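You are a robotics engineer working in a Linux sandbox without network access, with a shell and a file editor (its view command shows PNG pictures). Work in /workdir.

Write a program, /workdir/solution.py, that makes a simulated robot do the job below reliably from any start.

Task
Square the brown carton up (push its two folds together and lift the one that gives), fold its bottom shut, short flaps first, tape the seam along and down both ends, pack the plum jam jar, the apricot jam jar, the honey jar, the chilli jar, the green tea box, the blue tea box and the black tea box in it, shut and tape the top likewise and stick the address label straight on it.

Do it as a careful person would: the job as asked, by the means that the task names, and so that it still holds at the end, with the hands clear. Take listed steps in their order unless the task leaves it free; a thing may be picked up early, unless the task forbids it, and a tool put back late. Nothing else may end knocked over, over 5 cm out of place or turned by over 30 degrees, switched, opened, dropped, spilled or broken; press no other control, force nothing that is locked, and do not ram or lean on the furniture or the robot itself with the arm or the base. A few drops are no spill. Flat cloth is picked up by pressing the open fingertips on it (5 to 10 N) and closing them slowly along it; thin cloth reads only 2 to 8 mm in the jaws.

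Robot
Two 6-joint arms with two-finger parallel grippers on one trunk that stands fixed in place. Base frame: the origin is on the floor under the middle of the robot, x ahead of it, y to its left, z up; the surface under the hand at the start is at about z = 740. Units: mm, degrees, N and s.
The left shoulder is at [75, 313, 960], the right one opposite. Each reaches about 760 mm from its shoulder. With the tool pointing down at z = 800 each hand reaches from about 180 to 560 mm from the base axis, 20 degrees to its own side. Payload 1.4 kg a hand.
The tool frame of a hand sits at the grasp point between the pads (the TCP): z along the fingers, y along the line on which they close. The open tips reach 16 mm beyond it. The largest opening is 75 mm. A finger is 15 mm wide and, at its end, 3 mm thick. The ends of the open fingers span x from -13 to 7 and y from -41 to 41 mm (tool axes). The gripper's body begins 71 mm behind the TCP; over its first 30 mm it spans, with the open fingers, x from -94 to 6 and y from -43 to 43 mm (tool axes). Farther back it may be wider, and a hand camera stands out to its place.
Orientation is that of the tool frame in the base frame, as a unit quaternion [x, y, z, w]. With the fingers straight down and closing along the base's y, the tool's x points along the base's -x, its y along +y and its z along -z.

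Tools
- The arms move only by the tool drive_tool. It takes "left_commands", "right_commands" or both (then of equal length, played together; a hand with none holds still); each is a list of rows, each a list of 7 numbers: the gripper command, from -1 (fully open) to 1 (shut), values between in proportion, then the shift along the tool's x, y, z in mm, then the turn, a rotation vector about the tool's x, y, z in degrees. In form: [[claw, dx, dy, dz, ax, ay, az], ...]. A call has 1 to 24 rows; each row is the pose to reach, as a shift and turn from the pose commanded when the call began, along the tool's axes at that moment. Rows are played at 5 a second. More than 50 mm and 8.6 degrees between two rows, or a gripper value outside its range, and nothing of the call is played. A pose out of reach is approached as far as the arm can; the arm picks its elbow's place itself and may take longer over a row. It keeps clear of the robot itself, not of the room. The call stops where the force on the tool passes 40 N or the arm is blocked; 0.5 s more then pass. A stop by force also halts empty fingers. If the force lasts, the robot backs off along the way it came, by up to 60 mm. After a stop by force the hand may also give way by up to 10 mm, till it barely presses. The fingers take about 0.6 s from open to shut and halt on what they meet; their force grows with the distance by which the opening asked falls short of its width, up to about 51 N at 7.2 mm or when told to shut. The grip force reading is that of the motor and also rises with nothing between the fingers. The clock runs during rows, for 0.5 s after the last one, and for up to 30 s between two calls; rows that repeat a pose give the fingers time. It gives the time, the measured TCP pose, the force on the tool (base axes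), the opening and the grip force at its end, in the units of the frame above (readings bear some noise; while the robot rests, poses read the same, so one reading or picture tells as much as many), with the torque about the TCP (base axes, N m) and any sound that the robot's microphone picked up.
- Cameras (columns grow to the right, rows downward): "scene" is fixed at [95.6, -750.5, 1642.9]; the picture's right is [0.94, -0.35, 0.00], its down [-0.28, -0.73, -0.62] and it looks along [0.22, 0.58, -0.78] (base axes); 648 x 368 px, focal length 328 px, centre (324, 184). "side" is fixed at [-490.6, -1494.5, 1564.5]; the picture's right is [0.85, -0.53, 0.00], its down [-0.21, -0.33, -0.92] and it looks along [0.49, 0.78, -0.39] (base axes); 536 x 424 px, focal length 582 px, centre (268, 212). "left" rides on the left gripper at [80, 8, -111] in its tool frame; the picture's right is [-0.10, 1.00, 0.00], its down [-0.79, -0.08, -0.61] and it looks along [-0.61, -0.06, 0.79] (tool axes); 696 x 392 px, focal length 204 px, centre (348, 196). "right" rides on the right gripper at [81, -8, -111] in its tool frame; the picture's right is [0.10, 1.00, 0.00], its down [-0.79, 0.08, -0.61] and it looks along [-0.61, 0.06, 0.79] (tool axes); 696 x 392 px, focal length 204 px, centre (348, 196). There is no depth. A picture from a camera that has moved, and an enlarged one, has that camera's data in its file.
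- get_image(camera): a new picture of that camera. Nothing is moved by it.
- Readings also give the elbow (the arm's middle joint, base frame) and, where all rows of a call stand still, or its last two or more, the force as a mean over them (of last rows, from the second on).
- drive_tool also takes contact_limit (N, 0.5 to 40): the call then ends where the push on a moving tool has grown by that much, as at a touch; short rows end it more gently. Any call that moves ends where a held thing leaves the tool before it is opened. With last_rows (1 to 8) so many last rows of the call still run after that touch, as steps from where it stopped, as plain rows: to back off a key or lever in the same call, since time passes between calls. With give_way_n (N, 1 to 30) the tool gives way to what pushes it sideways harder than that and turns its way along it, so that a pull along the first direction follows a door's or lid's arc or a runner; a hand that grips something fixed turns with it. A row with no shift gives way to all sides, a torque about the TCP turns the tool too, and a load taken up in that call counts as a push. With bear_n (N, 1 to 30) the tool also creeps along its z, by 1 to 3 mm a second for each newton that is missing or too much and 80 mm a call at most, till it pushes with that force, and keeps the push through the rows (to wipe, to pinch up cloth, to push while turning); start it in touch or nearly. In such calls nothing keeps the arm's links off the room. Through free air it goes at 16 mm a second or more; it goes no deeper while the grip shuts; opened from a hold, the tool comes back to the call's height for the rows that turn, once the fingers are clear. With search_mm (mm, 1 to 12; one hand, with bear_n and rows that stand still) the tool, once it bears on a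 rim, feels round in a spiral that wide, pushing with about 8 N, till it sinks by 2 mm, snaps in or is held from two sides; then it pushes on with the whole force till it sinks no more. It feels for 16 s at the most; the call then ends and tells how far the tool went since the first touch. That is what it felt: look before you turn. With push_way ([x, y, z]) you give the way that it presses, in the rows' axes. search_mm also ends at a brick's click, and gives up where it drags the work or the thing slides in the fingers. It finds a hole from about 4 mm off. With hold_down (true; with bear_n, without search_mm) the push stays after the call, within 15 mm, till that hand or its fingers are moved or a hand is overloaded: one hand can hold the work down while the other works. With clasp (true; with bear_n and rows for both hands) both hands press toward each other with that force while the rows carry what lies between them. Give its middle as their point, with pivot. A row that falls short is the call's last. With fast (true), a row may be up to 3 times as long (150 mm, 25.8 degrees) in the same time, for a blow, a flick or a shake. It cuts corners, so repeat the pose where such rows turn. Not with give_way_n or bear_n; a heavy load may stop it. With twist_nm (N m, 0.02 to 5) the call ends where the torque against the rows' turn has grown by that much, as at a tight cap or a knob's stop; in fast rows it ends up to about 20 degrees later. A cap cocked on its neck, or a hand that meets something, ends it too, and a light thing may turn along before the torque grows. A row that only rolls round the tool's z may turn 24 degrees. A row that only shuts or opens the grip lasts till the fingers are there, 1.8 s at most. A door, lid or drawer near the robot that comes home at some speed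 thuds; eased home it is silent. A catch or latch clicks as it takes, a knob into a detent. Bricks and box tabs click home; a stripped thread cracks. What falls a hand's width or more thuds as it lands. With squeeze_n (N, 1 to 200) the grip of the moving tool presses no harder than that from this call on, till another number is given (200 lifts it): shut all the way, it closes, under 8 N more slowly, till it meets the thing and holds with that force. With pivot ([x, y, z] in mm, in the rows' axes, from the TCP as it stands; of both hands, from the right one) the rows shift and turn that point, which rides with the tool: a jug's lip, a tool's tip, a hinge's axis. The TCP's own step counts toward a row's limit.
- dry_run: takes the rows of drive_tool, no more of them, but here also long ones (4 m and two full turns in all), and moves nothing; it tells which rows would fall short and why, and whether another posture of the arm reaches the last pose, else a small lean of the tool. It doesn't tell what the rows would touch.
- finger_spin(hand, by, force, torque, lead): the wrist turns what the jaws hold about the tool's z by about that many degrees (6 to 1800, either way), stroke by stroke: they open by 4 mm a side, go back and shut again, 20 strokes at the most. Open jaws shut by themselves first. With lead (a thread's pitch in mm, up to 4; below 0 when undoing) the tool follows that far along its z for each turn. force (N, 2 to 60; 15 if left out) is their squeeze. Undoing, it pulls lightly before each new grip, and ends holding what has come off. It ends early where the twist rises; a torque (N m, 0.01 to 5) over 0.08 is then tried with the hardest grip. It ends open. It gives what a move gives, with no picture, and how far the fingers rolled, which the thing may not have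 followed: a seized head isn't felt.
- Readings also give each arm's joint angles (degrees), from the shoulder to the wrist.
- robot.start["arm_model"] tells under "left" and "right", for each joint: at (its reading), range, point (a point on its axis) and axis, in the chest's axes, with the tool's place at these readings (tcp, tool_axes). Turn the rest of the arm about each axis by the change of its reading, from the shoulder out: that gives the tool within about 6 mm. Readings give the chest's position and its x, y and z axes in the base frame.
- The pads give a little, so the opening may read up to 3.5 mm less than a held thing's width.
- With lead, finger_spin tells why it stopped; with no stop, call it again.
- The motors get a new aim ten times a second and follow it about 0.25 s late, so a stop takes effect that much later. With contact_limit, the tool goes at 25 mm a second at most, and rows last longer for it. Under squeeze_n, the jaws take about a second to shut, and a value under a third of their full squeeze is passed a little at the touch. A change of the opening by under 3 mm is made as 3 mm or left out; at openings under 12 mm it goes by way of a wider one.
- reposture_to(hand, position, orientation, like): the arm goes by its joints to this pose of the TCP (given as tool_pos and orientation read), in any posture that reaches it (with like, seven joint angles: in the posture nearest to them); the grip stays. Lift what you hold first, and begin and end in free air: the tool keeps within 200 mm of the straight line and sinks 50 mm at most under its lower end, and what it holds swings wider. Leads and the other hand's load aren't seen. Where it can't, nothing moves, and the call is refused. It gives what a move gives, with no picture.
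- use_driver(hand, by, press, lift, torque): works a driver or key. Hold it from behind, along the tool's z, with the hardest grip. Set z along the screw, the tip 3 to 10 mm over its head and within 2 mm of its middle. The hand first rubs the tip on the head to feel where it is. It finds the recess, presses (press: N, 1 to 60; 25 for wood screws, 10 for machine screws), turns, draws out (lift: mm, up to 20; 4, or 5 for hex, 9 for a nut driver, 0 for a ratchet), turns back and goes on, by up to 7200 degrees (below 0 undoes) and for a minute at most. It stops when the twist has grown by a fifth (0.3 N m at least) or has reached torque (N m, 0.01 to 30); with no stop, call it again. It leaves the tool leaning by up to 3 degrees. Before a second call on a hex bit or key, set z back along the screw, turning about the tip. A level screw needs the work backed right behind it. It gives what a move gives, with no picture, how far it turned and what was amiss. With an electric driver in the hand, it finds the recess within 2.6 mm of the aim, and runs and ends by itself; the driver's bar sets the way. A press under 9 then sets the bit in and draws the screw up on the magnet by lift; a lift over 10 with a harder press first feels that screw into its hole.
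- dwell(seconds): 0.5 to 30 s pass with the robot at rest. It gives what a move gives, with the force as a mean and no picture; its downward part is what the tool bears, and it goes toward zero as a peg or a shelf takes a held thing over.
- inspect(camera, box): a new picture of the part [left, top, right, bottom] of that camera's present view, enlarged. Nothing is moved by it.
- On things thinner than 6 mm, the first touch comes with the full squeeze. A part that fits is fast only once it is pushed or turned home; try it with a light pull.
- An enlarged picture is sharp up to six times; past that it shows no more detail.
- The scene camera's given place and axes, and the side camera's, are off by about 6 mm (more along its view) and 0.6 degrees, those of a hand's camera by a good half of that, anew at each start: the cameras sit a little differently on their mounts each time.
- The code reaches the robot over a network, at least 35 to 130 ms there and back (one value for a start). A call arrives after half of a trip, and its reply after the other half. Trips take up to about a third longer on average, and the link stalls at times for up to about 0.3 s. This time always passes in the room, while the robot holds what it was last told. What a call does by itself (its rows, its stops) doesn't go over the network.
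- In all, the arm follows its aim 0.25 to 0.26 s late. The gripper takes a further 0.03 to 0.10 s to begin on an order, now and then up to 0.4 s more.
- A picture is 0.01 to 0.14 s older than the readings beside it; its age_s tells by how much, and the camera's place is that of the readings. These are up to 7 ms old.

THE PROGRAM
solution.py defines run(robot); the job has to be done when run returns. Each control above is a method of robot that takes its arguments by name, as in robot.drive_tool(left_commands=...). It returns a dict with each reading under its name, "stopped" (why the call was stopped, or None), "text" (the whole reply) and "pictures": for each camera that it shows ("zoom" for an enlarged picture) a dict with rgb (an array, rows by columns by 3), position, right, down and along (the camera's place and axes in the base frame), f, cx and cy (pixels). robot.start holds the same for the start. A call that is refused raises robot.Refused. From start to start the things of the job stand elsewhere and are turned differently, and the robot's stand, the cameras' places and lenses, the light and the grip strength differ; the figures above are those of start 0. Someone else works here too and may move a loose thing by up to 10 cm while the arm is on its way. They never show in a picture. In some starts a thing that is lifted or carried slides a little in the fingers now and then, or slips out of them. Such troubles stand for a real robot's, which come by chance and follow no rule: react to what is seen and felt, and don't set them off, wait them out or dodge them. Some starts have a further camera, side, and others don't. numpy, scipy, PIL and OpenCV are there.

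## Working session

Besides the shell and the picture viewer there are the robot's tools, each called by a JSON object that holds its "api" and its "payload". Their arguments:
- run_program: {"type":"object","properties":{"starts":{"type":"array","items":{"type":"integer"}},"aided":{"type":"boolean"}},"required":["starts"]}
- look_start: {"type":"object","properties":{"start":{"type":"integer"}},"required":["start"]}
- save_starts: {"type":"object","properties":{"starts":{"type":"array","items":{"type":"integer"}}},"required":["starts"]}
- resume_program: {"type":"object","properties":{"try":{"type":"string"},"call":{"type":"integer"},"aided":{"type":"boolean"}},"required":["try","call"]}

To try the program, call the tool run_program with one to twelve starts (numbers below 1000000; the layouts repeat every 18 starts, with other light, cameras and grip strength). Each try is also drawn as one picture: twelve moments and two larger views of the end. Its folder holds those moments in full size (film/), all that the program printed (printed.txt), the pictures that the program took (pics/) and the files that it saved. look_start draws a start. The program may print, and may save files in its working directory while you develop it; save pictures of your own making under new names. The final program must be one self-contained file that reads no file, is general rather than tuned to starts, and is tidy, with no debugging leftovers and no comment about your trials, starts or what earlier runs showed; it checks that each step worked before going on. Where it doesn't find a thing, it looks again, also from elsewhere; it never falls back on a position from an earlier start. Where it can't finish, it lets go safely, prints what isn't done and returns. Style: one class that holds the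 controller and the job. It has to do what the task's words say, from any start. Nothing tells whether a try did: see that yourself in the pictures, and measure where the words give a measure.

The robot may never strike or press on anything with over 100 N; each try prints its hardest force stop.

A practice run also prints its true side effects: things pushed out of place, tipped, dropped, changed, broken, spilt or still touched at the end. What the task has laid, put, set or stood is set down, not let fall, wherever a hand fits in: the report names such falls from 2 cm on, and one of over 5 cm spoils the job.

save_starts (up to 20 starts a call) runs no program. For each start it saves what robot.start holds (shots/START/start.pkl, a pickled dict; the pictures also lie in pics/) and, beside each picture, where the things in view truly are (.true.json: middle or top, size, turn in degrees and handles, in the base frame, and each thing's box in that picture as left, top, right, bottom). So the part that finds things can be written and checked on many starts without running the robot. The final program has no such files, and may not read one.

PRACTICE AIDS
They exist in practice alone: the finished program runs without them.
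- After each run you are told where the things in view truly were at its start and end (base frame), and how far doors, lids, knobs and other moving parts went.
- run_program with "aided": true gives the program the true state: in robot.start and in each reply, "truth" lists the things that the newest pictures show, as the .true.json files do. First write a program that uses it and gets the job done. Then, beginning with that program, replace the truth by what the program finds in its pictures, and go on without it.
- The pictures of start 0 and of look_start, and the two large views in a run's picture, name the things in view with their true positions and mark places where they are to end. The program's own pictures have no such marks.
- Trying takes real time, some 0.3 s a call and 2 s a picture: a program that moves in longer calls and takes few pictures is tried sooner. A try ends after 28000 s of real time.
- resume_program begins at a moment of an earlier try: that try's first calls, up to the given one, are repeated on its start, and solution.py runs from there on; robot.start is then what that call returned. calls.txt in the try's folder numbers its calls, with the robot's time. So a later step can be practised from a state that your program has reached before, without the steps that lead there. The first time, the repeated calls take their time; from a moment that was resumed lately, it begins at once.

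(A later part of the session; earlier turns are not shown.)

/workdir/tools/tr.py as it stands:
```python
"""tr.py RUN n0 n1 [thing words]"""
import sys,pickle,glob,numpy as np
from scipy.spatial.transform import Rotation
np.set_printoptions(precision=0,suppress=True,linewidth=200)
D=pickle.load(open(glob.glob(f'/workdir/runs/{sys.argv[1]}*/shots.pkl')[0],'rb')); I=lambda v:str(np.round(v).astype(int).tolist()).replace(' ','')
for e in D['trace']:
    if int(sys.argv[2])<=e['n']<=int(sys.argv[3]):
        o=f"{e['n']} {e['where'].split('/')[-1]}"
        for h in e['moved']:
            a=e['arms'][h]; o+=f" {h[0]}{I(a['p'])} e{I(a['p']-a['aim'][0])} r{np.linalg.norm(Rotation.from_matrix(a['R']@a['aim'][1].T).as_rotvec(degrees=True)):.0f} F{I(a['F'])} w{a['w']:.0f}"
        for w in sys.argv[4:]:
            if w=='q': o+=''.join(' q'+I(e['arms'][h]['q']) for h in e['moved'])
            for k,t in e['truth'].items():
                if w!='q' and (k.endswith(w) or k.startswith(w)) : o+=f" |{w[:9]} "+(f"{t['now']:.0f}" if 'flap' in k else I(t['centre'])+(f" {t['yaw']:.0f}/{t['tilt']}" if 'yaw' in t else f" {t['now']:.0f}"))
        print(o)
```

```bash
cd /workdir; cat src/c_motion.py src/d_views.py
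```

```text
class Packer:
    """The controller of both arms, their cameras, and the job."""

    def __init__(self, robot):
        self.robot = robot
        self.reply = robot.start
        self.random = np.random.default_rng(0)
        self.left, self.right = self.new_arm("left", -1), self.new_arm("right", 1)
        self.arms = (self.left, self.right)
        self.surveyed = False
        self.table = None
        self.carton = None
        self.gun = None
        self.label = None
        self.goods = []
        self.site = None        # the place and height that work() counts poses from

    # ------------------------------------------------------------ arm control

    def new_arm(self, name, side):
        """errors: offsets of the joints (6), of the base (3) and of the camera's mount (3 + 3)."""
        arm = SimpleNamespace(name=name, side=side, errors=np.zeros(15), way=np.zeros(6), trim=np.zeros(6),
                              casts=[], held=None)
        self.carry(arm)
        (p, R), picture = self.reading(arm)[:2], self.robot.start["pictures"][name]
        arm.camera = Pose(R.T @ (picture["position"] - p), R.T @ camera_axes(picture))
        arm.command = self.reading(arm)._replace(grip=min(self.width(arm), OPEN))
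        arm.aim = self.pose(arm)._replace(grip=arm.command.grip)
        return arm

    @staticmethod
    def carry(arm, balls=np.zeros((0, 4)), weight=0.0, centre=np.zeros(3), point=vec(0, 0, 16)):
        """Tell an arm what it holds: its outline, its weight and where that acts, and its working point."""
        arm.cargo, arm.weight, arm.centre, arm.point = balls, weight, centre, point

    def other(self, arm):
        return self.right if arm is self.left else self.left

    def width(self, arm):
        return self.reply[arm.name + "_gripper_width"]

    def reading(self, arm):
        return Pose(vec(*self.reply[arm.name + "_tool_pos"]),
                    Rotation.from_quat(self.reply[arm.name + "_orientation"]).as_matrix())

    def joints(self, arm):
        return inverse(arm.side, *self.reading(arm)[:2])

    @staticmethod
    def true_pose(arm, q):
        p, R, _ = forward(arm.side, q + arm.errors[:6] + SAG * gravity(q))
        return Pose(p + arm.errors[6:9], R)

    def pose(self, arm):
        return self.true_pose(arm, self.joints(arm) + PLAY * arm.way)

    @staticmethod
    def exact(arm, p, R):
        """The joint readings for true poses, whether within the limits or not."""
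        q = inverse(arm.side, p - arm.errors[6:9], R) - arm.errors[:6]
        return q - SAG * gravity(q)

    def solve(self, arm, pose):
        """The joint readings that come nearest to a true pose."""
        q = self.exact(arm, pose.p, pose.R)
        if slack(q) > 2:
            return q

        def miss(x):
            got = self.true_pose(arm, x)
            return np.r_[got.p - pose.p, 1.5 * rotvec(got.R @ pose.R.T)]

        return least_squares(miss, np.clip(q, LOW + 2.1, HIGH - 2.1), bounds=(LOW + 2, HIGH - 2), xtol=1e-4).x

    def reachable(self, arm, pose, spare=6):
        """The pose, its wrist leant toward the shoulder as far as reach demands."""
        across = np.cross((pose.p - shoulder(arm.side)) * (1, 1, 0), Z)
        axes = rot(across, np.arange(0., 62, 2)) @ pose.R
        room = np.minimum(slack(self.exact(arm, pose.p, axes)), spare)
        return pose._replace(R=axes[room.argmax()])

    @staticmethod
    def order(arm, q, force):
        """The pose to command so that the soft joints come to q and the tool exerts a force."""
        q = (q + arm.way * (FRICTION - PLAY) + DROOP * gravity(q) + arm.trim
             + yielding(arm.side, q, force, arm.point) + yielding(arm.side, q, Z * arm.weight, arm.centre))
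        return Pose(*forward(arm.side, np.clip(q, LOW + (.5, .5, -4, .5, .5, .5), HIGH - (.5, .5, -4, .5, .5, .5)))[:2])

    def call(self, control, **arguments):
        try:
            reply = getattr(self.robot, control)(**arguments)
        except self.robot.Refused as refusal:
            raise RuntimeError(f"{control} was refused: {refusal}")
        if "left_tool_pos" in reply:
            self.reply = reply
        return reply

    def send(self, orders, **options):
        """Play (arm, commanded poses) pairs together. Raises if a call ends before its last row.

        A loaded arm gets a pause at the end of each call, to catch up.
        """
        rows = [[] for _ in orders]
        for k in range(len(orders[0][1])):
            spans = [(poses[k - 1] if k else arm.command, poses[k]) for arm, poses in orders]
            parts = int(max(max(length(b.p - a.p) / 49, length(rotvec(a.R.T @ b.R)) / 8.4) for a, b in spans)) + 1
            for row, (a, b) in zip(rows, spans):
                row += [between(a, b, (i + 1) / parts) for i in range(parts)]
        pause = 3 if len(rows[0]) > 24 and any(arm.weight for arm, _ in orders) else 0
        for first in range(0, len(rows[0]), 24 - pause):
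            for (arm, _), row in zip(orders, rows):
                (p, R), part = arm.command[:2], row[first:first + 24 - pause]
                options[arm.name + "_commands"] = [
                    np.r_[1 - 2 * to.grip / OPEN, R.T @ (to.p - p), rotvec(R.T @ to.R)].tolist()
                    for to in part + part[-1:] * pause]
                arm.command = part[-1]
            reply = self.call("drive_tool", **options)
            short = [line for line in reply["text"].splitlines() if "out of reach" in line or "would meet" in line]
            if reply["stopped"] or short:
                for arm, _ in orders:
                    arm.command = self.reading(arm)._replace(grip=arm.command.grip)
                    arm.aim = self.pose(arm)._replace(grip=arm.command.grip)
                raise RuntimeError(reply["stopped"] or short[0])

    def resume(self, arm):
        """In free air after a stop: make the commanded pose known again."""
        arm.command = self.reading(arm)._replace(grip=arm.command.grip)
        self.call("reposture_to", hand=arm.name, position=list(self.reply[arm.name + "_tool_pos"]),
                  orientation=list(self.reply[arm.name + "_orientation"]), like=list(self.reply[arm.name + "_joint angles"]))

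    def go(self, left=None, right=None, step=30, turn=6, hold=0, settle=0):
        """Move either hand or both along straight lines through true poses."""
        paths = [(arm, [arm.aim] + ([way] if isinstance(way, Pose) else list(way)))
                 for arm, way in zip(self.arms, (left, right)) if way is not None]
        stations = [[] for _ in paths]
        for k in range(1, len(paths[0][1])):
            for _, way in paths:
                if way[k].grip is None:
                    way[k] = way[k]._replace(grip=way[k - 1].grip)
            spans = [way[k - 1:k + 1] for _, way in paths]
            parts = int(max(max(length(b.p - a.p) / step, length(rotvec(a.R.T @ b.R)) / turn,
                                length(b.force - a.force) / 2) for a, b in spans) - 1e-6) + 1
            for row, (a, b) in zip(stations, spans):
                row += [between(a, b, (i + 1) / parts) for i in range(parts)]
        orders = []
        for (arm, way), row in zip(paths, stations):
            arm.trim, last, poses = np.zeros(6), self.solve(arm, arm.aim), []
            for pose in row:
                q = self.solve(arm, pose)
                moves = abs(q - last) > .08
                arm.way, last = np.where(moves, np.sign(q - last), arm.way), np.where(moves, q, last)
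                poses.append(self.order(arm, q, pose.force)._replace(grip=pose.grip))
            arm.aim = way[-1]
            orders.append((arm, poses + poses[-1:] * hold))
        self.send(orders)
        for _ in range(settle):
            self.settle(*[arm for arm, _ in paths])

    def work(self, left=None, right=None, **options):
        """As go, with poses in the frame of the present site."""
        self.go(*[way and [placed(pose, *self.site) for pose in ([way] if isinstance(way, Pose) else way)]
                  for way in (left, right)], **options)

    def drive(self, arm, way, **options):
        self.go(**{arm.name: way}, **options)

    def settle(self, *arms):
        """Take out what the joints' friction has left of the way to the aim."""
        orders = []
        for arm in arms:
            q = self.solve(arm, arm.aim)
            now, goal = self.pose(arm), self.true_pose(arm, q)
            if length(now.p - goal.p) > 2.5 or length(rotvec(now.R.T @ goal.R)) > 1:
                error = q - self.joints(arm) - PLAY * arm.way
                moves = abs(error) > (.15, .25, .25, .3, .3, .5)
                arm.way, arm.trim = np.where(moves, np.sign(error), arm.way), arm.trim + .8 * error * moves
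                orders.append((arm, [self.order(arm, q, arm.aim.force)._replace(grip=arm.aim.grip)] * 2))
        if orders:
            self.send(orders)

    def jaws(self, arm, width, squeeze=200):
        """Work the fingers alone and give their opening once they are at rest."""
        arm.aim = arm.aim._replace(grip=width)
        for _ in range(4):
            before = self.width(arm)
            self.send([(arm, [arm.command._replace(grip=width)])], squeeze_n=squeeze)
            if abs(self.width(arm) - before) < 1 or abs(self.width(arm) - width) < 1:
                break
        return self.width(arm)

    def wait(self, seconds):
        self.call("dwell", seconds=seconds)

    # ------------------------------------------------------------ keeping clear

    def outline(self, arm, q, width):
        """The arm at N sets of joint readings, as convex groups of balls, each (N, count, 4)."""
        p, R, chain = forward(arm.side, q + arm.errors[:6])
        p = p + arm.errors[6:9]
        top, elbow, bend, wrist, centre = (point + arm.errors[6:9] for point in chain)
        hand = hand_balls(arm.side, width) + ([arm.cargo] if len(arm.cargo) else [])
        groups = [(p[:, None] + balls[:, :3] @ R.transpose(0, 2, 1), balls[:, 3]) for balls in hand]
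        out = np.cross(unit(centre - wrist), level(arm.side * q[:, 0] + 90))
        for a, b, radius, count in ((centre + 50 * out, centre + 70 * out, 38, 2), (wrist, centre, 30, 3),
                                    (bend, wrist, 36, 5), (elbow, bend, 42, 2), (top, elbow, 35, 5)):
            groups.append((a[:, None] + (b - a)[:, None] * np.linspace(0, 1, count)[:, None], radius))
        return [np.dstack([points, np.broadcast_to(radius, points.shape[:2])]) for points, radius in groups]

    def clearance(self, arm, q, width, blocks, partner=True):
        """The least room at N sets of joint readings: to the table, the blocks and the robot itself."""
        groups = self.outline(arm, q, width)
        balls, front = np.hstack(groups), np.hstack(groups[:-3])
        room = [balls[..., 2] - balls[..., 3] - TABLE, gap(front, MAST) - 40]
        room += [gap(front, block) - 20 for block in (PLATFORM, *COLUMNS)]
        room += [gap(balls, block) for block in blocks]
        room.append(self.apart(front, groups[-1]) - 5)
        if partner:
            other = self.other(arm)
            theirs = np.hstack(self.outline(other, self.joints(other)[None], other.aim.grip))
            room.append(self.apart(balls[:, ::2], theirs[:, ::2]) - 55)
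        return np.hstack(room).min(1)

    @staticmethod
    def apart(a, b):
        distance = length(a[:, :, None, :3] - b[:, None, :, :3]) - a[:, :, None, 3] - b[:, None, :, 3]
        return distance.min(2)

    def route(self, arm, goal, width, margin=25):
        """Joint readings that lead from the arm's aim to a goal and keep clear of everything."""
        start, blocks = self.solve(arm, arm.aim), self.obstacles()
        ends = self.clearance(arm, np.array([start, goal]), width, blocks)

        def densely(stops):
            return np.vstack([np.linspace(a, b, int(abs((b - a) * (1.6, 1.6, 1.3, 1, 1, .7)).max() / 6) + 2)[1:]
                              for a, b in zip(stops, stops[1:])])

        def excess(path):
            from_ends = abs(path[:, None] - (start, goal)).max(2)
            need = np.minimum((ends - 2 + .7 * np.maximum(from_ends - 3, 0)).min(1), margin)
            return np.maximum(need - self.clearance(arm, path, width, blocks), 0).sum()

        def raised(q, height):
            p, R = self.true_pose(arm, q)[:2]
            return self.solve(arm, self.reachable(arm, Pose(p + Z * max(height - p[2], 10), R)))

        options, lifted = [[]], raised(start, 880)
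        for height in (900, 970, 1030, 1090):
            a, middle, b = (raised(q, height) for q in (start, (start + goal) / 2, goal))
            options += [[middle], [lifted, middle], [a], [b], [a, b]]
        tried = []
        for attempt in range(300):
            if attempt < len(options):
                stops = options[attempt]
            else:
                stops = min(tried, key=lambda entry: entry[0])[1] or [(start + goal) / 2]
                stops = stops if len(stops) > 2 or attempt % 3 else [stops[0], (stops[0] + stops[-1]) / 2, stops[-1]]
                stops = [np.clip(q + self.random.normal(0, 9, 6), LOW + 5, HIGH - 5) for q in stops]
            path = densely([start, *stops, goal])
            tried.append((excess(path), stops, path))
            if tried[-1][0] == 0:
                return path
        worst, _, path = min(tried, key=lambda entry: entry[0])
        if worst > 30:
            raise RuntimeError(f"the {arm.name} hand finds no free way")
        return path

    def move(self, arm, pose, step=45, hold=0, settle=0):
        """Take a hand to a pose by a way that keeps clear of everything. It opens halfway, or shuts at the end."""
        wide = max(arm.aim.grip, pose.grip or SHUT)
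        path = self.route(arm, self.solve(arm, pose), max(wide, self.width(arm)))
        way = [self.true_pose(arm, q)._replace(grip=wide if 2 * k > len(path) else None) for k, q in enumerate(path[:-1])]
        self.drive(arm, way + [pose], step=step, turn=8, hold=hold, settle=settle)

    def approach(self, left=None, right=None, **options):
        """As move, with poses in the frame of the present site."""
        for arm, pose in ((self.right, right), (self.left, left)):
            if pose:
                self.move(arm, placed(pose, *self.site), **options)

    def room(self, arm, poses, blocks, width=SHUT):
        """For each true pose, the least of the room round the arm and twice the slack of its joints."""
        q = self.exact(arm, vec(*[pose.p for pose in poses]), vec(*[pose.R for pose in poses]))
        room = 2 * slack(q)
        near = room > 0
        if near.any():
            room[near] = np.minimum(room[near], self.clearance(arm, q[near], width, blocks, partner=False))
        return room

    def rest_pose(self, arm):
        p = shoulder(arm.side) + (235, -20 * arm.side, 60)
        return self.reachable(arm, Pose(p, leaning(-X, 10), None if len(arm.cargo) else SHUT))

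    def stay(self, arm, pose):
        """Take a hand to a pose unless it is there."""
        if length(arm.aim.p - pose.p) > 30:
            self.move(arm, pose, hold=2)

    def rest(self, *arms):
        for arm in arms:
            self.stay(arm, self.rest_pose(arm))
    # ------------------------------------------------------------ taking pictures

    def viewpoints(self, arm, target, distance, count=1, rises=(50, 90), turns=(0, 360), squint=0, spread=False):
        """Poses from which the hand camera shows a target clear of the fingers, up to the squint aside.

        A single one lies near the arm's present posture; several lie far from each other, in
        the eye's place or, with spread, in the joints.
        """
        n = 1500
        rise = self.random.uniform(*rises, n)
        gaze = -level(self.random.uniform(*turns, n)) * cos(rise)[:, None] - Z * sin(rise)[:, None]
        eye = target - gaze * distance * self.random.uniform(.9, 1.1, (n, 1))
        aside = self.random.uniform(-squint, squint, (n, 1))
        sight = frame(vec(-sin(17), 0, cos(17)) * cos(aside) + Y * sin(aside), X)
        R = frame(gaze, level(self.random.uniform(0, 360, n))) @ sight.transpose(0, 2, 1)
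        p = eye - R @ arm.camera.p
        q = self.exact(arm, p, R)
        keep = np.flatnonzero(slack(q) > 8)
        keep = keep[self.clearance(arm, q[keep], SHUT, self.obstacles()) > 35] if len(keep) else keep
        if not len(keep):
            raise RuntimeError(f"the {arm.name} hand finds no place to look from")
        here = self.solve(arm, arm.aim)
        chosen = [keep[length(q[keep] - here).argmin()]]
        place = q * (1, 1, 1, 1.5, 1.5, .8) if spread else eye
        while len(chosen) < count:
            chosen.append(keep[length(place[keep, None] - place[chosen]).min(1).argmax()])
        tour = chosen[:1]
        for _ in chosen[1:]:
            tour.append(min(set(chosen) - set(tour), key=lambda k: abs(q[k] - q[tour[-1]]).max(), default=tour[0]))
        return [Pose(p[k], R[k]) for k in tour]

    def aim_camera(self, view):
        """Set a view's place and axes from its joint readings and the arm's calibration."""
        arm = view.arm
        p, R = self.true_pose(arm, view.q)[:2]
        view.p = p + R @ (arm.camera.p + arm.errors[9:12])
        view.R = R @ Rotation.from_rotvec(arm.errors[12:], degrees=True).as_matrix() @ arm.camera.R
        return view

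    def photo(self, arm):
        """A picture of a hand camera, with its place, its colours and what the robot hides in it."""
        picture = self.call("get_image", camera=arm.name)["pictures"][arm.name]
        R = camera_axes(picture) @ arm.camera.R.T
        q = inverse(arm.side, picture["position"] - R @ arm.camera.p, R) + PLAY * arm.way
        view = SimpleNamespace(arm=arm, q=q, rgb=picture["rgb"], f=picture["f"],
                               middle=vec(picture["cx"], picture["cy"]))
        view.robot = [(each, self.joints(each), self.width(each)) for each in self.arms]
        return self.develop(self.aim_camera(view))

    def develop(self, view):
        parts = []
        for arm, q, width in view.robot:
            own = arm is view.arm
            groups = self.outline(arm, (view.q if own else q + SAG * gravity(q))[None], width)
            for balls in groups[:4 if own else 5] + groups[-5:]:
                reach = balls[0, :, None, 3:] * .9 + (0 if own else 10)
                parts.append((balls[0, :, None, :3] + reach * CUBE @ view.R.T).reshape(-1, 3))
        view.hidden = cover(view, parts, 6)
        rgb = cv2.GaussianBlur(view.rgb.astype(np.float32), (0, 0), .7)
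        table = project(view, vec(*product(range(330, 600, 10), range(-580, 480, 10), (TABLE,))))
        colours = sample(rgb, table[sample(view.hidden, table, 1.0) == 0])
        colours = colours[colours.max(1) < 250]
        if len(colours) > 300:
            colours = colours[colours[:, 2] >= np.percentile(colours[:, 2], 70)]
            view.arm.casts.append(np.median(colours / (colours[:, 2:] + 1), axis=0))
        colour = rgb / np.median(view.arm.casts or [np.ones(3)], axis=0)
        view.colour = (colour / (np.percentile(colour[..., 2], 92) + 1)).astype(np.float32)
        return view

    def photos(self, arm, target, distance, count=1, **options):
        views = []
        for pose in self.viewpoints(arm, target, distance, count, **options):
            self.move(arm, pose._replace(grip=SHUT), hold=2)
            views.append(self.photo(arm))
        return views
```

```bash
cd /workdir; python tools/tr.py 074_start61 640 660 "back wall" | cut -c1-200; ls runs/074_start61/film runs/074_start61/pics | head -40; sed -n 636,662p runs/074_start61/calls.txt | cut -c1-200
```

```text
640 jaws:873 l[366,-13,815] e[-1,0,2] r0 F[0,0,-1] w51
641 put:1306 l[366,-12,856] e[-1,1,-2] r1 F[0,0,-1] w51
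642 pack_next:1429 l[372,-9,949] e[3,-2,-1] r1 F[0,0,-1] w51 |back wall [446,88,792] 91
643 move:959 l[644,356,851] e[0,4,6] r1 F[0,0,1] w70 |back wall [500,165,742] 91
645 move:959 l[531,381,943] e[-1,1,0] r0 F[2,1,0] w0
647 move:959 l[558,401,996] e[-7,-16,-4] r20 F[-4,-2,-1] w0
648 move:959 l[565,417,1004] e[0,0,4] r0 F[-4,-2,-2] w0
650 move:959 l[566,237,987] e[0,-3,-3] r0 F[3,-2,1] w0
652 move:959 l[640,325,874] e[-4,-27,28] r5 F[-4,-6,10] w70 |back wall [501,166,746] 91
653 take_good:1328 l[650,335,875] e[3,-19,50] r5 F[-4,-4,15] w70
654 settle:866 l[663,383,811] e[17,29,-14] r8 F[0,0,0] w70
655 recover:1999 l[657,386,878] e[12,1,24] r4 F[4,1,-1] w70
656 resume:815
657 move:959 l[293,319,1021] e[-2,-1,1] r0 F[2,1,1] w0 |back wall [493,211,876] 91
658 move:959 l[699,351,943] e[52,-3,97] r18 F[0,0,3] w70
659 recover:1999 l[679,355,975] e[1,0,-6] r1 F[4,0,0] w70
660 resume:815
runs/074_start61/film:
00_0s.png
01_53s.png
02_109s.png
03_167s.png
04_264s.png
05_443s.png
06_696s.png
07_912s.png
08_1124s.png
09_1314s.png
10_1623s.png
11_1999s.png

runs/074_start61/pics:
1000_left.json
1000_left.png
1002_left.json
1002_left.png
1004_left.json
1004_left.png
1007_left.json
1007_left.png
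1009_left.json
1009_left.png
1012_right.json
1012_right.png
1014_right.json
1014_right.png
1017_right.json
1017_right.png
1020_left.json
1020_left.png
1022_left.json
1022_left.png
1024_left.json
1024_left.png
641_left.json
641_left.png
643_left.json
636 1299.8 s drive_tool
637 1300.8 s drive_tool
638 1302.4 s drive_tool
639 1303.4 s drive_tool
640 1304.4 s drive_tool
641 1305.8 s drive_tool
642 1307.4 s drive_tool
643 1311.9 s drive_tool
644 1312.0 s get_image
645 1314.3 s drive_tool
646 1314.4 s get_image
647 1319.8 s drive_tool
648 1321.7 s drive_tool
649 1321.8 s get_image
650 1324.8 s drive_tool
651 1324.9 s get_image
652 1329.2 s drive_tool
653 1330.2 s drive_tool
654 1331.9 s drive_tool
655 1333.5 s drive_tool
656 1334.3 s reposture_to
657 1338.4 s drive_tool
658 1343.7 s drive_tool
659 1345.1 s drive_tool
660 1345.9 s reposture_to
661 1349.8 s drive_tool
662 1354.6 s drive_tool
```

```bash
cd /workdir; cat src/e_sight.py src/b_work.py
```

```text
    # ------------------------------------------------------------ what stands where

    def surroundings(self):
        """The leaflet, the wall and what stands on the neighbouring tables."""
        near, middle, half = (self.table.near, self.table.middle, 240) if self.table else (160, 0, 450)
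        aside = 845 if self.table else 700
        return [Block(vec(near + 515, middle - 15, 873), rot(Y, 33), vec(5, half, 162)),
                Block(vec(near + 720, 0, 1000), np.eye(3), vec(100, 1000, 600)),
                Block(vec(500, middle + aside, TABLE), np.eye(3), vec(400, 220, 110)),
                Block(vec(500, middle - aside - 150, TABLE), np.eye(3), vec(400, 220, 100))]

    def things(self, but=None):
        """The things of the job that no hand has, as blocks."""
        away = [id(thing) for thing in (but, self.left.held, self.right.held)]
        blocks = [good_block(good) for good in self.goods if id(good) not in away]
        if self.carton and self.carton is not but:
            blocks += [block for way in self.carton_ways() for block in carton_blocks(*way)]
        if self.gun and id(self.gun) not in away:
            blocks += gun_blocks(self.gun.x)
        if self.label and self.label is not but:
            blocks.append(block_at(self.label.x, (12, 0, 38), (75, 60, 38)))
        return blocks

    def carton_ways(self):
        """How the carton is thought to stand, and how else it may, each as (x, stance)."""
        return [(self.carton.x, self.carton.stance)] + self.carton.maybe

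    def obstacles(self):
        unseen = [] if self.surveyed else [Block(vec(500, 0, TABLE), np.eye(3), vec(350, 750, 75))]
        return self.surroundings() + self.things() + unseen

    def on_table(self, p, margin):
        x, y = p[..., 0] - self.table.near, p[..., 1] - self.table.middle
        return (x > margin) & (abs(y) < 615 - margin) & (x < np.where(abs(y + 15) < 210 + margin, 430, 615) - margin)

    # ------------------------------------------------------------ finding things

    def survey(self):
        """Calibrate both arms on the flat carton, then find the table and all that is on it."""
        self.rest(self.right, self.left)
        views, guess, yaws = [self.photo(arm) for arm in self.arms], vec(430, -20, 0), np.arange(-60., 61, 5)
        spread = (.5, .7, .7, 3, 1.5, 3, 10, 10, 10, 3, 3, 6, .4, .4, .4)

        def calibrated(x):
            self.left.errors, self.right.errors = x[3:18], x[18:]
            for view in views:
                self.aim_camera(view)
            return flat_carton(x)

        for _ in range(3):
            guess = scan(views, "board", flat_carton, guess, (200, 220), yaws, step=20)[0][0]
            views = []
            for arm in (self.right, self.left):
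                views += self.photos(arm, vec(*guess[:2], TABLE), 310, 12, rises=(48, 90), spread=True)
                self.rest(arm)
            starts = scan(views, "board", flat_carton, guess, (140, 140), yaws, step=20, count=2)
            best = max((fit(views, "board", calibrated, np.r_[x, np.zeros(30)], (30, 30, 10, *spread, *spread),
                            reaches=(30, 25, 18, 12, 8, 5, 3, 3)) for x, _ in starts), key=lambda one: one.support)
            sound = best.support > .75 and (best.matched < .4 * best.seen).sum() < 3
            calibrated(best.x * sound)
            for arm in self.arms:
                arm.aim = self.pose(arm)._replace(grip=SHUT)
            if sound:
                break
        else:
            raise RuntimeError("the flat carton is not to be seen")
        self.carton = SimpleNamespace(name="the carton", x=best.x[:3], stance=None, maybe=[])
        views += self.photos(self.right, vec(430, -430, TABLE), 380, 3)
        self.rest(self.right)
        views += self.photos(self.left, vec(470, 330, TABLE), 400, 4)
        chart = carve(views, "white", 0)
        ahead, across = np.median(chart[:, 60:-60], 1), np.median(chart[50:90, 200:], 0)
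        self.table = SimpleNamespace(near=GRID[2 + (ahead[4:] - ahead[:-4])[:60].argmax(), 0, 0],
                                     middle=GRID[0, 202 + (across[4:] - across[:-4]).argmin(), 1] - 615)
        self.rest(self.left)
        side = vec(self.table.near + 180, self.table.middle - 400, 0)
        self.gun = SimpleNamespace(name="the tape gun", x=side)
        self.find_gun(views[24:27], 250)
        self.gun.home = self.gun.x
        self.label = SimpleNamespace(name="the label", x=side, stuck=False)
        self.find_label(views[24:27], 250)
        self.find_goods(views)
        self.surveyed = True

    def locate(self, thing, name, guesses, views, extent, arms, tries=3):
        """Fit a thing to pictures, else to new ones from elsewhere. Gives the number of the best guess.

        A guess is (shape, x, spread), the first the likeliest; extent is the span, turn and step of the search.
        """
        others = [corners(block) for block in self.things(thing)]
        for attempt in range(tries):
            if attempt or not views:
                views = self.views_of(np.vstack(guesses[0][0](thing.x)).mean(0), arms, 3 - len(arms) + attempt)
            fits = [search(views, name, *guess, others, *extent) for guess in guesses]
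            k = np.argmax([one.support - .001 * length(one.x[:2] - guess[1][:2]) + .04 * (guess is guesses[0])
                           for one, guess in zip(fits, guesses)])
            if fits[k].support > .6 - .07 * attempt and fits[k].errors[:2].max() < 3:
                thing.x, thing.support = fits[k].x, fits[k].support
                return k
        raise RuntimeError(f"{thing.name} is not to be seen")

    def views_of(self, target, arms, count=1, distance=360, rises=(38, 75)):
        views = []
        for arm in arms:
            views += self.photos(arm, target, distance, count, rises=rises)
            if len(arms) > 1:
                self.rest(arm)
        return views

    def find_gun(self, views=None, span=110):
        extent = span, 176 if span > 150 else 32, 10
        self.locate(self.gun, "red", [(gun_shape, self.gun.x, (15, 15, 10))], views, extent, [self.right])

    def find_label(self, views, span=110):
        extent = span, 64 if span > 150 else 32, 8
        self.locate(self.label, "white", [(label_shape, self.label.x, (15, 15, 10))], views, extent, [self.right])

    def find_carton(self, *arms, views=None, turn=32):
        """Measure the carton's stance, place, shear and upper flaps, by the cameras of the given hands."""
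        def spread(stance):
            return (20, 20, 8, .3 if stance.lower else 8, *[3 if stance is LYING else 6] * 4) if stance else (20, 20, 8)

        ways = self.carton_ways()
        guesses = [(carton_shape(stance), x, spread(stance)) for x, stance in ways]
        best = self.locate(self.carton, "board", guesses, views, (120, turn, 12), arms)
        self.carton.stance, self.carton.maybe = ways[best][1], []

    def expect(self, *ways):
        """Note the ways (x, stance) in which the carton may come to stand, the likeliest first."""
        (self.carton.x, self.carton.stance), *self.carton.maybe = ways

    def find_goods(self, views):
        """Find the goods that are not on the list, looking over the table part by part if need be."""
        spots = ((200, 350), (380, 400), (250, 50), (250, -250), (150, 450), (400, 200))
        for ahead, aside in (*spots, (None, None)):
            for name, count in GOODS.items():
                missing = count - sum(good.look == name for good in self.goods)
                for merit, good in self.candidates(views, name, missing) if missing else ():
                    free = all(length(good.x[:2] - other.x[:2]) > 38 for other in self.goods)
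                    if missing and free and merit > .3:
                        self.goods.append(good)
                        missing -= 1
            if len(self.goods) == sum(GOODS.values()):
                return
            if ahead:
                arm, target = self.left if aside > 0 else self.right, vec(self.table.near + ahead, aside, TABLE)
                self.rest(self.other(arm))
                views = views[-8:] + self.photos(arm, target, 360, 3)
        raise RuntimeError("not all the goods are to be seen")

    def candidates(self, views, name, count):
        """Goods of one look that the pictures may show, standing or lying, the likeliest first."""
        others, found = [corners(block) for block in self.things()], []
        for size in JAR if name == "gold" else TEA:
            height = 60 if size is JAR[0] else 23
            yaws = np.arange(0, 1 if size is JAR[0] else 360 if name == "gold" else 180, 15.)
            for p in peaks(carve(views, name, height, others) * self.on_table(GRID, 10), count + 2):
                good = SimpleNamespace(name="a good", look=name, size=size, floor=0.0, packed=False)
                near = [view for view in views if not sample(view.hidden, project(view, p + Z * height), 1.0)]
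                near = sorted(near, key=lambda view: length((view.p - p) * (1, 1, .3)))[:5]
                if len(near) > 1:
                    x, score = scan(near, name, good_shape(good), p * (1, 1, 0), (30, 30), yaws, others, 5)[0]
                    result = fit(near, name, good_shape(good), x, (10, 10, 20), others, (6, 4, 3))
                    good.x = result.x
                    found.append(((score + result.support) / 2 - (.1 if standing(size) else .2), good))
        return sorted(found, key=lambda entry: -entry[0])

# ---------------------------------------------------------------- hand poses, in the frame of the thing worked on

DOWN = frame(-Z, -X)


def placed(pose, x, height=0.0):
    R = rot(Z, x[2])
    return Pose(R @ pose.p + (x[0], x[1], TABLE + height), R @ pose.R, pose.grip, R @ pose.force)


def tip(x, y, z, R, grip=SHUT, force=np.zeros(3)):
    """The pose with the fingertips at a point, none of their corners lower."""
    return touching(vec(x, y, z), R, grip)._replace(force=force)


def fold_site(flat, share=1.0):
    """The hands work as far out along the flat carton's folds as keeps their cameras off the robot's platform."""
    need = max(325 - shifted(flat, -25, 214)[0], 350 - shifted(flat, -35, -217)[0])
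    return shifted(flat, share * np.clip(need, 0, 50))


def brace(y, z, push=0, lean=32, x=-25):
    """The left fingers at the flat carton's left fold, leant so as to bear on its lower layer."""
    return tip(x, y, z, rot(X, -lean) @ DOWN, force=-push * Y)


def lifter(y, z, force=np.zeros(3), lean=12, x=-35):
    """The right fingers at its right fold."""
    return tip(x, y, z, rot(X, lean) @ rot(Y, -25) @ DOWN, force=force)


def lifting(angle, push, lean=1, off=0):
    """They push toward the left fold, at first upright so as to bear on the upper layer."""
    y, z = -35 - 170 * cos(angle), 170 * sin(angle) + 1
    return lifter(y - off, z, push * unit(vec(0, 205 - y, 4 - z)), np.interp(angle, (10, 18, 30), (lean, 12, 20)))


def overbending(angle, off=0):
    return lifter(-35 - 160 * cos(angle) - off, 160 * sin(angle), lean=20, x=-20)


def clasping(side, half, pitch, push=0, lean=42):
    """Shut fingers on a wall at y = half or -half, pointing ahead and down by the pitch."""
    inward = side * Y
    R = frame(inward * sin(lean) + vec(cos(pitch), 0, -sin(pitch)) * cos(lean), vec(-sin(pitch), 0, -cos(pitch)))
    return Pose(-inward * half - 16 * R[:, 2], R, SHUT, inward * push)


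# From here on heights count from the hinges of the long flaps.

def on_short_flap(out, angle, R, push, off, span, reach=60, x=0):
    way, normal = Z * cos(angle) - out * sin(angle), out * cos(angle) + Z * sin(angle)
    point = out * HALF_LONG + (x, 0, -3.5) + way * reach + normal * (1.75 + off)
    return touching(point, R, span, push, normal, span)


def astride(side, shear, grip, back=0):
    """A hand has the upper edge of the upright short flap on its side."""
    return backed(Pose(vec(0, -side * HALF_LONG, 68), rot(Z, shear) @ leaning(-X, 25), grip), back)


def left_flap(angle, push=0, off=0):
    return on_short_flap(Y, angle, leaning(Y, 40), push, off, 70, np.interp(angle, (15, 50), (70, 60)))


def right_flap(angle, push=0, off=0):
    """On the empty carton, with two fingertips far apart so that it keeps square."""
    R = leaning(-Y, np.interp(angle, (30, 100), (28, 12)), Y)
    return on_short_flap(-Y, angle, R, push, off, 70, np.interp(angle, (15, 50), (73, 60)))


def right_top_flap(angle, push=0, off=0):
    return on_short_flap(-Y, angle, leaning(-X, 28), push, off, 0, 62, 16)


def keeping(angle, push=0, off=0):
    """The left hand keeps its short flap down and leaves room for the right hand."""
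    return on_short_flap(Y, angle, leaning(Y, 58), push, off, 50, 56)


def wedge(angle, push=0, lift=0, grip=OPEN):
    """The open right hand holds both short flaps, one with each finger."""
    reach, bias = np.interp(angle, (65, 93), (70, 78)), np.interp(angle, (65, 93), (40, 45))
    return tip(16, reach * sin(angle) + bias - HALF_LONG, reach * cos(angle) - 1.7 + lift,
               leaning(-X, 20), grip, -push * Z)


HOVERING = moved(wedge(93, 0, 75, SHUT), -45 * Y)
NEAR, FAR = -1, 1


def pinching(flap, angle, grip=SHUT, push=0, back=0):
    """The left hand has the left end of a long flap between its fingers."""
    T = rot(Y, -flap * angle)
    pose = Pose(flap * HALF_WIDE * X + T @ vec(0, 103, 64), T @ leaning(Y, 73), grip)
    return backed(pose, back, force=-push * Z)


def holding(angle, push=0, lift=0):
    """The right hand keeps the near long flap down."""
    return tip(60 * sin(angle) - HALF_WIDE, -50, 1.7 + 60 * cos(angle) + lift, leaning(-X, 20), OPEN,
               push * (X * cos(angle) - Z * sin(angle)))


def sweeping(flap, angle, push=0, lift=0, off=0):
    """One left finger turns a long flap; once both are shut, each finger holds one of them."""
    lean = np.interp(angle, (20, 54, 75), (55, 48, 36)) if flap == NEAR else 44
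    x = flap * (HALF_WIDE - 62 * sin(angle) + (1.7 + off) * cos(angle) - 22.5)
    return tip(x, 94 if flap == NEAR else 60, 1.7 * sin(angle) + 62 * cos(angle) + lift, leaning(Y, lean), 45,
               -push * (Z * sin(angle) + flap * X * cos(angle)))


def anchoring(lift, push=0):
    """The left hand pins the carton down beside the seam."""
    return tip(68, 20, 1.7 + lift, leaning(level(30), 45, Y), force=-push * Z)


def dragging(grip, back=0):
    """The left hand has the upper edge of the upright far flap."""
    return backed(Pose(vec(HALF_WIDE, 30, 72), leaning(Y, 25), grip), back)


# The hand on the gun's handle, in the gun's frame: to move it about, and to tape with it.
MOVING_GRIP = Pose(vec(44, 0, -7), leaning(-X, 20))
TAPING_GRIP = Pose(vec(46, 0, -7), leaning(-X, 8, X))


def rolling(grip, y, z, rise, force=np.zeros(3)):
    """The hand when the roller's axis is at (y, z) over the seam and the handle rises toward +y."""
    R = frame(-X, -Y * cos(rise) - Z * sin(rise))
    return Pose(vec(0, y, z) + R @ (grip.p - ROLLER), R @ grip.R, SHUT, force)


def on_label(x, z, pitch, grip=SHUT, aside=0, turn=0):
    """Fingertips that point along x and down by the pitch, one above the other."""
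    R = frame(vec(cos(pitch), 0, -sin(pitch)), Y) @ rot(Y, turn)
    return Pose(vec(x, aside, z) - 16 * R[:, 2], R, grip)


def dabbing(x, z, push=0):
    return tip(x, 0, z, leaning(X, 30), 44, -push * Z)


def on_good(size, tilt, depth=25, yaw=0, roll=0):
    """Fingers that reach a depth below a good's top, the wrist leant along their x and rolled about it."""
    R = rot(Z, yaw) @ rot(X, roll) @ leaning(X, tilt)
    return Pose(Z * (size[2] - depth + 7 * cos(tilt)) - 9 * R[:, 2], R)


# A way to take a good: the hand in the good's frame, the same when it has been put down, and its size then.
Grip = namedtuple("Grip", "before after size")


def packing_grips(size, step):
    """The hand keeps high enough for its camera to clear the carton's flaps."""
    return [Grip(hand, hand, size) for hand in (on_good(size, -8, 14, yaw) for yaw in range(0, 360, step))]


def shifting_grips(size):
    if standing(size):
        angles = product(range(0, 70, 10), range(0, 360, 10 if size is JAR[0] else 90), (0,))
    else:
        angles = product(range(-45, 61, 15), (0, 180), (-20, 0, 20))
    return [Grip(hand, hand, size) for hand in (on_good(size, tilt, 25, *turns) for tilt, *turns in angles)]


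def righting_grips(size):
    """A lying good is taken aslant, so that it can be stood up. A jar's lid lies toward its x."""
    upright, grips = JAR[0] if size is JAR[1] else TEA[0], []
    for end, tilt in product((0,) if size is JAR[1] else (0, 180), (50, 58, -45)):
        hand, axes = on_good(upright, tilt), rot(Z, end) @ frame(X, np.sign(tilt) * Z)
        before = Pose(axes @ (hand.p - Z * upright[2] / 2) + Z * size[2] / 2, axes @ hand.R)
        grips.append(Grip(before, on_good(upright, tilt, yaw=90 * (size[1] != upright[1])), upright))
    return grips


# Where the goods go in the carton, in the order of packing: x, y and the heading of the hand's x.
SLOTS = {"jar": ((48, -58, 0), (-48, -58, 180), (0, 91, 90), (48, 54, 0)),
         "tea": ((46, -2, 0), (-46, -2, 180), (-46, 52, 180))}
```

```bash
cd /workdir; cat tools/ov.py; cat src/b_shapes.py; cat tools/sim.py
```

```text
from data import *
def draw(v,parts,color=(0,255,0),img=None,hid=True):
    img=np.ascontiguousarray(v.rgb.copy()) if img is None else img
    if hid: img[v.hidden>0]=(img[v.hidden>0]*.6+vec(0,0,100)).astype(np.uint8)
    for part in parts:
        if ((part-v.p)@v.R[:,2]).min()>5: cv2.polylines(img,[cv2.convexHull((project(v,part)*16).astype(np.int32))],True,color,1,cv2.LINE_AA,4)
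    return img
def state(run,name):
    return Un(io.BytesIO(bytes.fromhex(open(f'/workdir/runs/{run}/state_{name}.txt').read().split()[1]))).load()
# ---------------------------------------------------------------- the things
# A place on the table is (x, y, yaw). The carton's own x runs across it, away from the robot,
# and its own y along it, to the left.

def place(parts, x):
    """Convex parts given in a thing's own frame, set on the table."""
    R = rot(Z, x[2])
    return [part @ R.T + (x[0], x[1], TABLE) for part in parts]


def block_at(x, middle, half):
    return Block(place([vec(*middle)], x)[0], rot(Z, x[2]), vec(*half))


def shifted(x, ahead, left=0.0, turn=0.0):
    """A place moved along its own axes."""
    return vec(*place([vec(ahead, left, 0)], x)[0][:2], x[2] + turn)


def flat_carton(x):
    """The upper faces of the flat carton."""
    def face(reach, *stations):
        return vec(*[(side * reach, y, z) for side in (-1, 1) for y, z in stations])

    return place([face(136.5, (-201.5, 13.5), (31.5, 13.5)), face(132.6, (38.5, 13.4), (201.5, 6.7)),
                  face(50.5, (-205, 13.5), (35, 13.5)), face(47, (35, 13.5), (205, 6.6)),
                  face(130, (20, 13.5), (50, 13))], x)


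# The opened carton's stances: its axes, the angle of the flaps at its own lower end, its middle's height.
Stance = namedtuple("Stance", "R lower height")
LYING = Stance(rot(Y, -90), 0, 88.5)
BOTTOM_UP = Stance(np.eye(3), 0, 136.5)
ON_END = Stance(rot(X, -90), 90, 123.5)
UPRIGHT = Stance(np.eye(3), 90, 52.3)
HALF_LONG, HALF_WIDE, HALF_HIGH = 121.7, 86.8, 50.5


def panels(x, stance):
    """Walls and flaps as blocks. x: place, shear, and the upper flaps' angles (left, right, near, far)."""
    across, blocks = level(x[3]), []
    walls = ((HALF_LONG * Y, across, HALF_WIDE, 47), (-HALF_LONG * Y, across, HALF_WIDE, 47),
             (-HALF_WIDE * across, Y, HALF_LONG, HALF_HIGH), (HALF_WIDE * across, Y, HALF_LONG, HALF_HIGH))
    for (middle, along, half, high), upper in zip(walls, x[4:]):
        out = unit(middle - along * (middle @ along))
        blocks.append((middle, (along, out, Z), (half + 1.7, 1.75, high)))
        for end, angle in ((Z, upper), (-Z, stance.lower)):
            way, normal = end * cos(angle) - out * sin(angle), end * sin(angle) + out * cos(angle)
            blocks.append((middle + end * high + way * 43, (along, normal, way), (half - 5.2, 1.75, 43)))
    R = rot(Z, x[2]) @ stance.R
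    centre = vec(x[0], x[1], TABLE + stance.height * (cos(x[3]) if stance is LYING else 1))
    return [Block(centre + R @ p, R @ np.stack(axes, 1), vec(*half)) for p, axes, half in blocks]


def carton_blocks(x, stance):
    return panels(x, stance) if stance else [block_at(x, (0, 0, 7), (137, 205, 7))]


def carton_shape(stance):
    return (lambda x: [corners(block) for block in panels(x, stance)]) if stance else flat_carton


def carton_at(x, shear=0, flaps=(0, 0, 0, 0)):
    return vec(*x[:3], shear, *flaps)


# How the upper flaps stand at the stages of folding, when no hand holds them.
FLAP_STAGES = (0, 0, 0, 0), (70, 70, 0, 0), (80, 80, 45, 0), (88, 88, 50, 50), (90, 90, 90, 90)

# The tape gun's frame lies in the middle of its handle, with x toward the roller.
GUN_HEIGHT, GUN_WEIGHT, GUN_CENTRE, ROLLER = 29.0, .45 * 9.81, vec(105, 15, 0), vec(231, -34, 0)
GUN_RED = [vec(*product((-65, 65), (-10, 10), (-11, 11))), cylinder(38, 24, 25) + (126, 28, 0)]
GUN_ROLL = cylinder(54, -23, 25, 32) + (126, 28, 0)
GUN_BALLS = vec(*[(x, 0, 0, 15) for x in (-55, -25, 5, 35, 65)], (185, -15, 0, 27), (222, -22, 0, 27),
                *[(126 + 30 * cos(a), 28 + 30 * sin(a), 0, 26) for a in range(0, 360, 60)])


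def gun_shape(x):
    return place([part + Z * GUN_HEIGHT for part in GUN_RED], x)


def gun_balls(places):
    """The gun's outline at each of N places."""
    middles = places[:, None] * (1, 1, 0) + GUN_BALLS[:, :3] @ rot(Z, places[:, 2]).transpose(0, 2, 1)
    return np.dstack([middles + Z * (TABLE + GUN_HEIGHT), np.broadcast_to(GUN_BALLS[:, 3], middles.shape[:2])])


def gun_blocks(x):
    return [block_at(x, (0, 0, 29), (65, 11, 13)), block_at(x, (126, 28, 29), (50, 50, 25)),
            block_at(x, (205, -20, 29), (38, 26, 27))]


# The label's free end points along its own -x.
LABEL, FEEDER_HEIGHT = vec(*product((-57, 57), (-38, 38), (0,))), 75.0


def label_shape(x):
    return place([LABEL + Z * FEEDER_HEIGHT], x)


# How many goods there are of each look, and their sizes as they stand and as they may lie.
GOODS = {"gold": 4, "green": 1, "blue": 1, "black": 1}
JAR = (vec(46, 46, 62), vec(62, 46, 46))
TEA = (vec(52, 40, 68), vec(68, 52, 40), vec(68, 40, 52))


def standing(size):
    return size[2] > size[0]


def good_block(good):
    return block_at(good.x, Z * good.size[2] / 2, good.size / 2 * ((.92, .92, 1) if good.look == "gold" else 1))


def good_shape(good):
    """The shape function of a tea box, or of a jar's lid."""
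    if good.look != "gold":
        part = (CUBE + Z) * good.size / 2
    else:
        part = cylinder(22, 53, 62) if standing(good.size) else cylinder(22, 22, 31) @ rot(Y, 90).T + Z * 23
    return lambda x: place([part + Z * good.floor], x)


"""offline dry run with ideal perception: python3 tools/sim.py LAYOUT..."""
import sys,os,pickle,glob,time,traceback; sys.path.insert(0,'/workdir'); sys.path.insert(0,'/workdir/tools')
from fake import *
import solution
TABLES={0:(220,-150),1:(165,55),2:(265,0),3:(265,-45),4:(215,-45),5:(265,0)}
def truth(i):
    for f in sorted(glob.glob('/workdir/runs/*_start*/shots.pkl')):
        if int(f.split('start')[1].split('/')[0])%18==i:
            D=pickle.load(open(f,'rb'))
            if len(D['shots'])>20:
                T={}
                for s in D['shots'][:34]:
                    for k,t in s['truth'].items(): T.setdefault(k,t)
                if 'red tape gun' in T: return T,D['shots'][-1].get('table')
    return None,None
class Sim(Dev):
    def __init__(s,i):
        s.i=i; s.log=[]; super().__init__(Fake(i)); s.worst={}
    @staticmethod
    def order(arm,q,force): return Pose(*forward(arm.side,q)[:2])
    def pose(s,arm): return s.true_pose(arm,s.joints(arm))
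    def settle(s,*a): s.robot.t+=.7
    def resume(s,arm): pass
    def mark(s,n): pass
    def photo(s,arm): s.robot.t+=.2; return s.aim_camera(SimpleNamespace(arm=arm,q=s.joints(arm),f=204,middle=vec(0,0),colour=0,hidden=0))
    def jaws(s,arm,width,squeeze=200):
        super().jaws(arm,width,squeeze)
        if width==0:
            w=getattr(s,'wexp',3); s.wexp=3; s.robot.r[arm.name+'_gripper_width']=w; return w
        return width
    def take(s,arm,thing,pose,width,*a,**k): s.wexp=width-1.5; s.was=thing.name; super().take(arm,thing,pose,width,*a,**k)
    def check_hold(s,arm): pass
    def survey(s):
        T,tab=truth(s.i); s.rest(s.right,s.left); t=T['brown carton inside']; v=level(t['yaw']+90.); u=np.cross(Z,v); C=vec(*t['top'])+44.6*v-85*u
        s.carton=SimpleNamespace(name='carton',x=vec(C[0],C[1],t['yaw']+90),stance=None,maybe=[])
        s.table=SimpleNamespace(**tab) if tab else SimpleNamespace(near=TABLES[s.i][0],middle=TABLES[s.i][1])
        if os.environ.get('NEAR'): s.table.near=int(os.environ['NEAR'])
        g=T['red tape gun']; s.gun=SimpleNamespace(name='gun',x=vec(*g['handles'][0][:2],g['yaw'])); s.gun.home=s.gun.x
        l=T['address label']; s.label=SimpleNamespace(name='label',x=vec(*l['centre'][:2],l['yaw']+90),stuck=False)
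        for k,t in T.items():
            if k.endswith((' jar','tea box')): s.goods.append(SimpleNamespace(name=k,look='gold' if k.endswith('jar') else k.split()[0],size=JAR[0] if k.endswith('jar') else TEA[0],floor=0.,packed=False,x=vec(*t['centre'][:2],t['yaw'])))
        s.surveyed=True; s.robot.t+=110
    def locate(s,thing,name,guesses,views,extent,arms,*a):
        if not views: s.views_of(np.vstack(guesses[0][0](thing.x)).mean(0),arms,3-len(arms))
        return 0
    def check_grip(s): pass
    def attempt(s,step,arms,*a): return step(*a)
    def on_feeder(s): s.fed=not getattr(s,'fed',False); return s.fed
    def check_good(s,*a): pass
    def go(s,left=None,right=None,**k):
        fr=[f for f in traceback.extract_stack() if f.filename.endswith('solution.py') and f.name not in('go','work','drive','move','approach','attempt','roll','rest','photos','views_of','<lambda>')]
        where=f'{fr[-1].name}:{fr[-1].lineno}' if fr else '?'
        old={a.name:a.aim for a in s.arms}; super().go(left,right,**k)
        if not s.surveyed: return
        ways={a.name:([w] if isinstance(w,Pose) else list(w)) for a,w in zip(s.arms,(left,right)) if w is not None}
        n=len(next(iter(ways.values()))); Q={}; C={}
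        for a in s.arms:
            W=[old[a.name]]+ways.get(a.name,[a.aim]*n); W=[w._replace(grip=a.aim.grip) if w.grip is None else w for w in W]
            P=[between(x,y,t) for x,y in zip(W,W[1:]) for t in((.5,1) if n>4 else(.25,.5,.75,1))]
            q=vec(*[s.solve(a,p) for p in P]); Q[a.name]=np.hstack(s.outline(a,q,a.aim.grip))
            C[a.name]=np.hstack(s.outline(a,vec(*[inverse(a.side,*Packer.order(a,qq,p.force)[:2]) for qq,p in zip(q,P)]),a.aim.grip))
            if a.name not in ways: continue
            got=s.true_pose(a,q); miss=length(got.p-vec(*[p.p for p in P])).max(); rm=max(length(rotvec(r@p.R.T)) for r,p in zip(got.R,P))
            if miss>2 or rm>4: kk=np.argmin(slack(q)); s.flag(where,a,f'miss {miss:.0f}mm {rm:.0f}deg q={q[kk].round().astype(int)}',miss+rm)
            balls=Q[a.name]; front=np.hstack(s.outline(a,q,a.aim.grip)[:-3])
            c=min(gap(front,PLATFORM).min()-18,gap(front,MAST).min()-30)
            if c<0: s.flag(where,a,f'body {c:.0f}',-c)
            cm=[Packer.order(a,qq,p.force) for qq,p in zip(q,P)]; cam=vec(*[np.r_[c.p+c.R@hand_balls(a.side,0)[-1][-1,:3],0] for c in cm]); c=gap(cam,PLATFORM).min()
            if c<62: s.flag(where,a,f'cam {c:.0f}',-c)
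            items=[(f'env{j}',b) for j,b in enumerate(s.surroundings())]+[(g.name,good_block(g)) for g in s.goods if g is not a.held and not g.packed]+[('gun',b) for b in gun_blocks(s.gun.x) if a.held is not s.gun]+[('feeder',block_at(s.label.x,(12,0,38),(75,60,38)))]
            for name,b in items:
                c=gap(balls,b).min()
                if c<2 and not (name=='feeder' and fr[-1].name=='take_label') and not (fr[-1].name=='put' and name==getattr(s,'was',None)): s.flag(where,a,f'{name} {c:.0f}',-c,name)
        c=s.apart(Q['left'],Q['right']).min()
        if c<8: s.flag(where,s.left,f'arms {c:.0f}',-c)
        c=min(s.apart(C['left'],C['right'][:,-17:]).min(),s.apart(C['right'],C['left'][:,-17:]).min())
        if c<52: s.flag(where,s.left,f'links {c:.0f}',-c)
    def flag(s,where,a,text,val,kind=None):
        key=(where,a.name[0],kind or text.split()[0])
        if val>s.worst.get(key,(-99,))[0]: s.worst[key]=(val,text)
    def move_gun(s,x): print('   gun',s.gun.x,'->',x); super().move_gun(x)
    def set_aside(s,g): x=g.x; super().set_aside(g); print('   aside',g.name,x,'->',g.x)
solution.sample=lambda image,pixels,outside=0: np.zeros(4) if outside else np.array([[1,1,1],[1,1,.1],[1,1,.1],[1,1,1.]])
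solution.fit=lambda v,n,s,g,*a,**k: SimpleNamespace(x=g,support=1.)
solution.search=solution.fit; solution.FITS.append(SimpleNamespace(x=0,support=1.))
def simulate(i,last=99,first=0):
    d=Sim(i)
    for k,(name,step,_,*args) in enumerate([('survey',d.survey,0)]+list(d.steps())):
        if k>last: break
        t=time.process_time(); d.worst={}
        try: step(*args)
        except Exception: print(i,name," ".join(f"{f.name}:{f.lineno}" for f in traceback.extract_tb(sys.exc_info()[2])),sys.exc_info()[1]); return d
        if k==0: print('layout',i,vars(d.table),'C',d.carton.x,'G',d.gun.x,'L',d.label.x)
        txt='; '.join(f'{w} {h} {v[1]}' for (w,h,_),v in d.worst.items())
        if txt or os.environ.get('V'): print(f' {k} {name} t={d.robot.t:.0f} cpu={time.process_time()-t:.0f}: {txt}')
    print(' total',round(d.robot.t),'calls',d.n)
    return d
if __name__=='__main__':
    for i in sys.argv[1:]: simulate(int(i),int(os.environ.get('LAST',99)))
```

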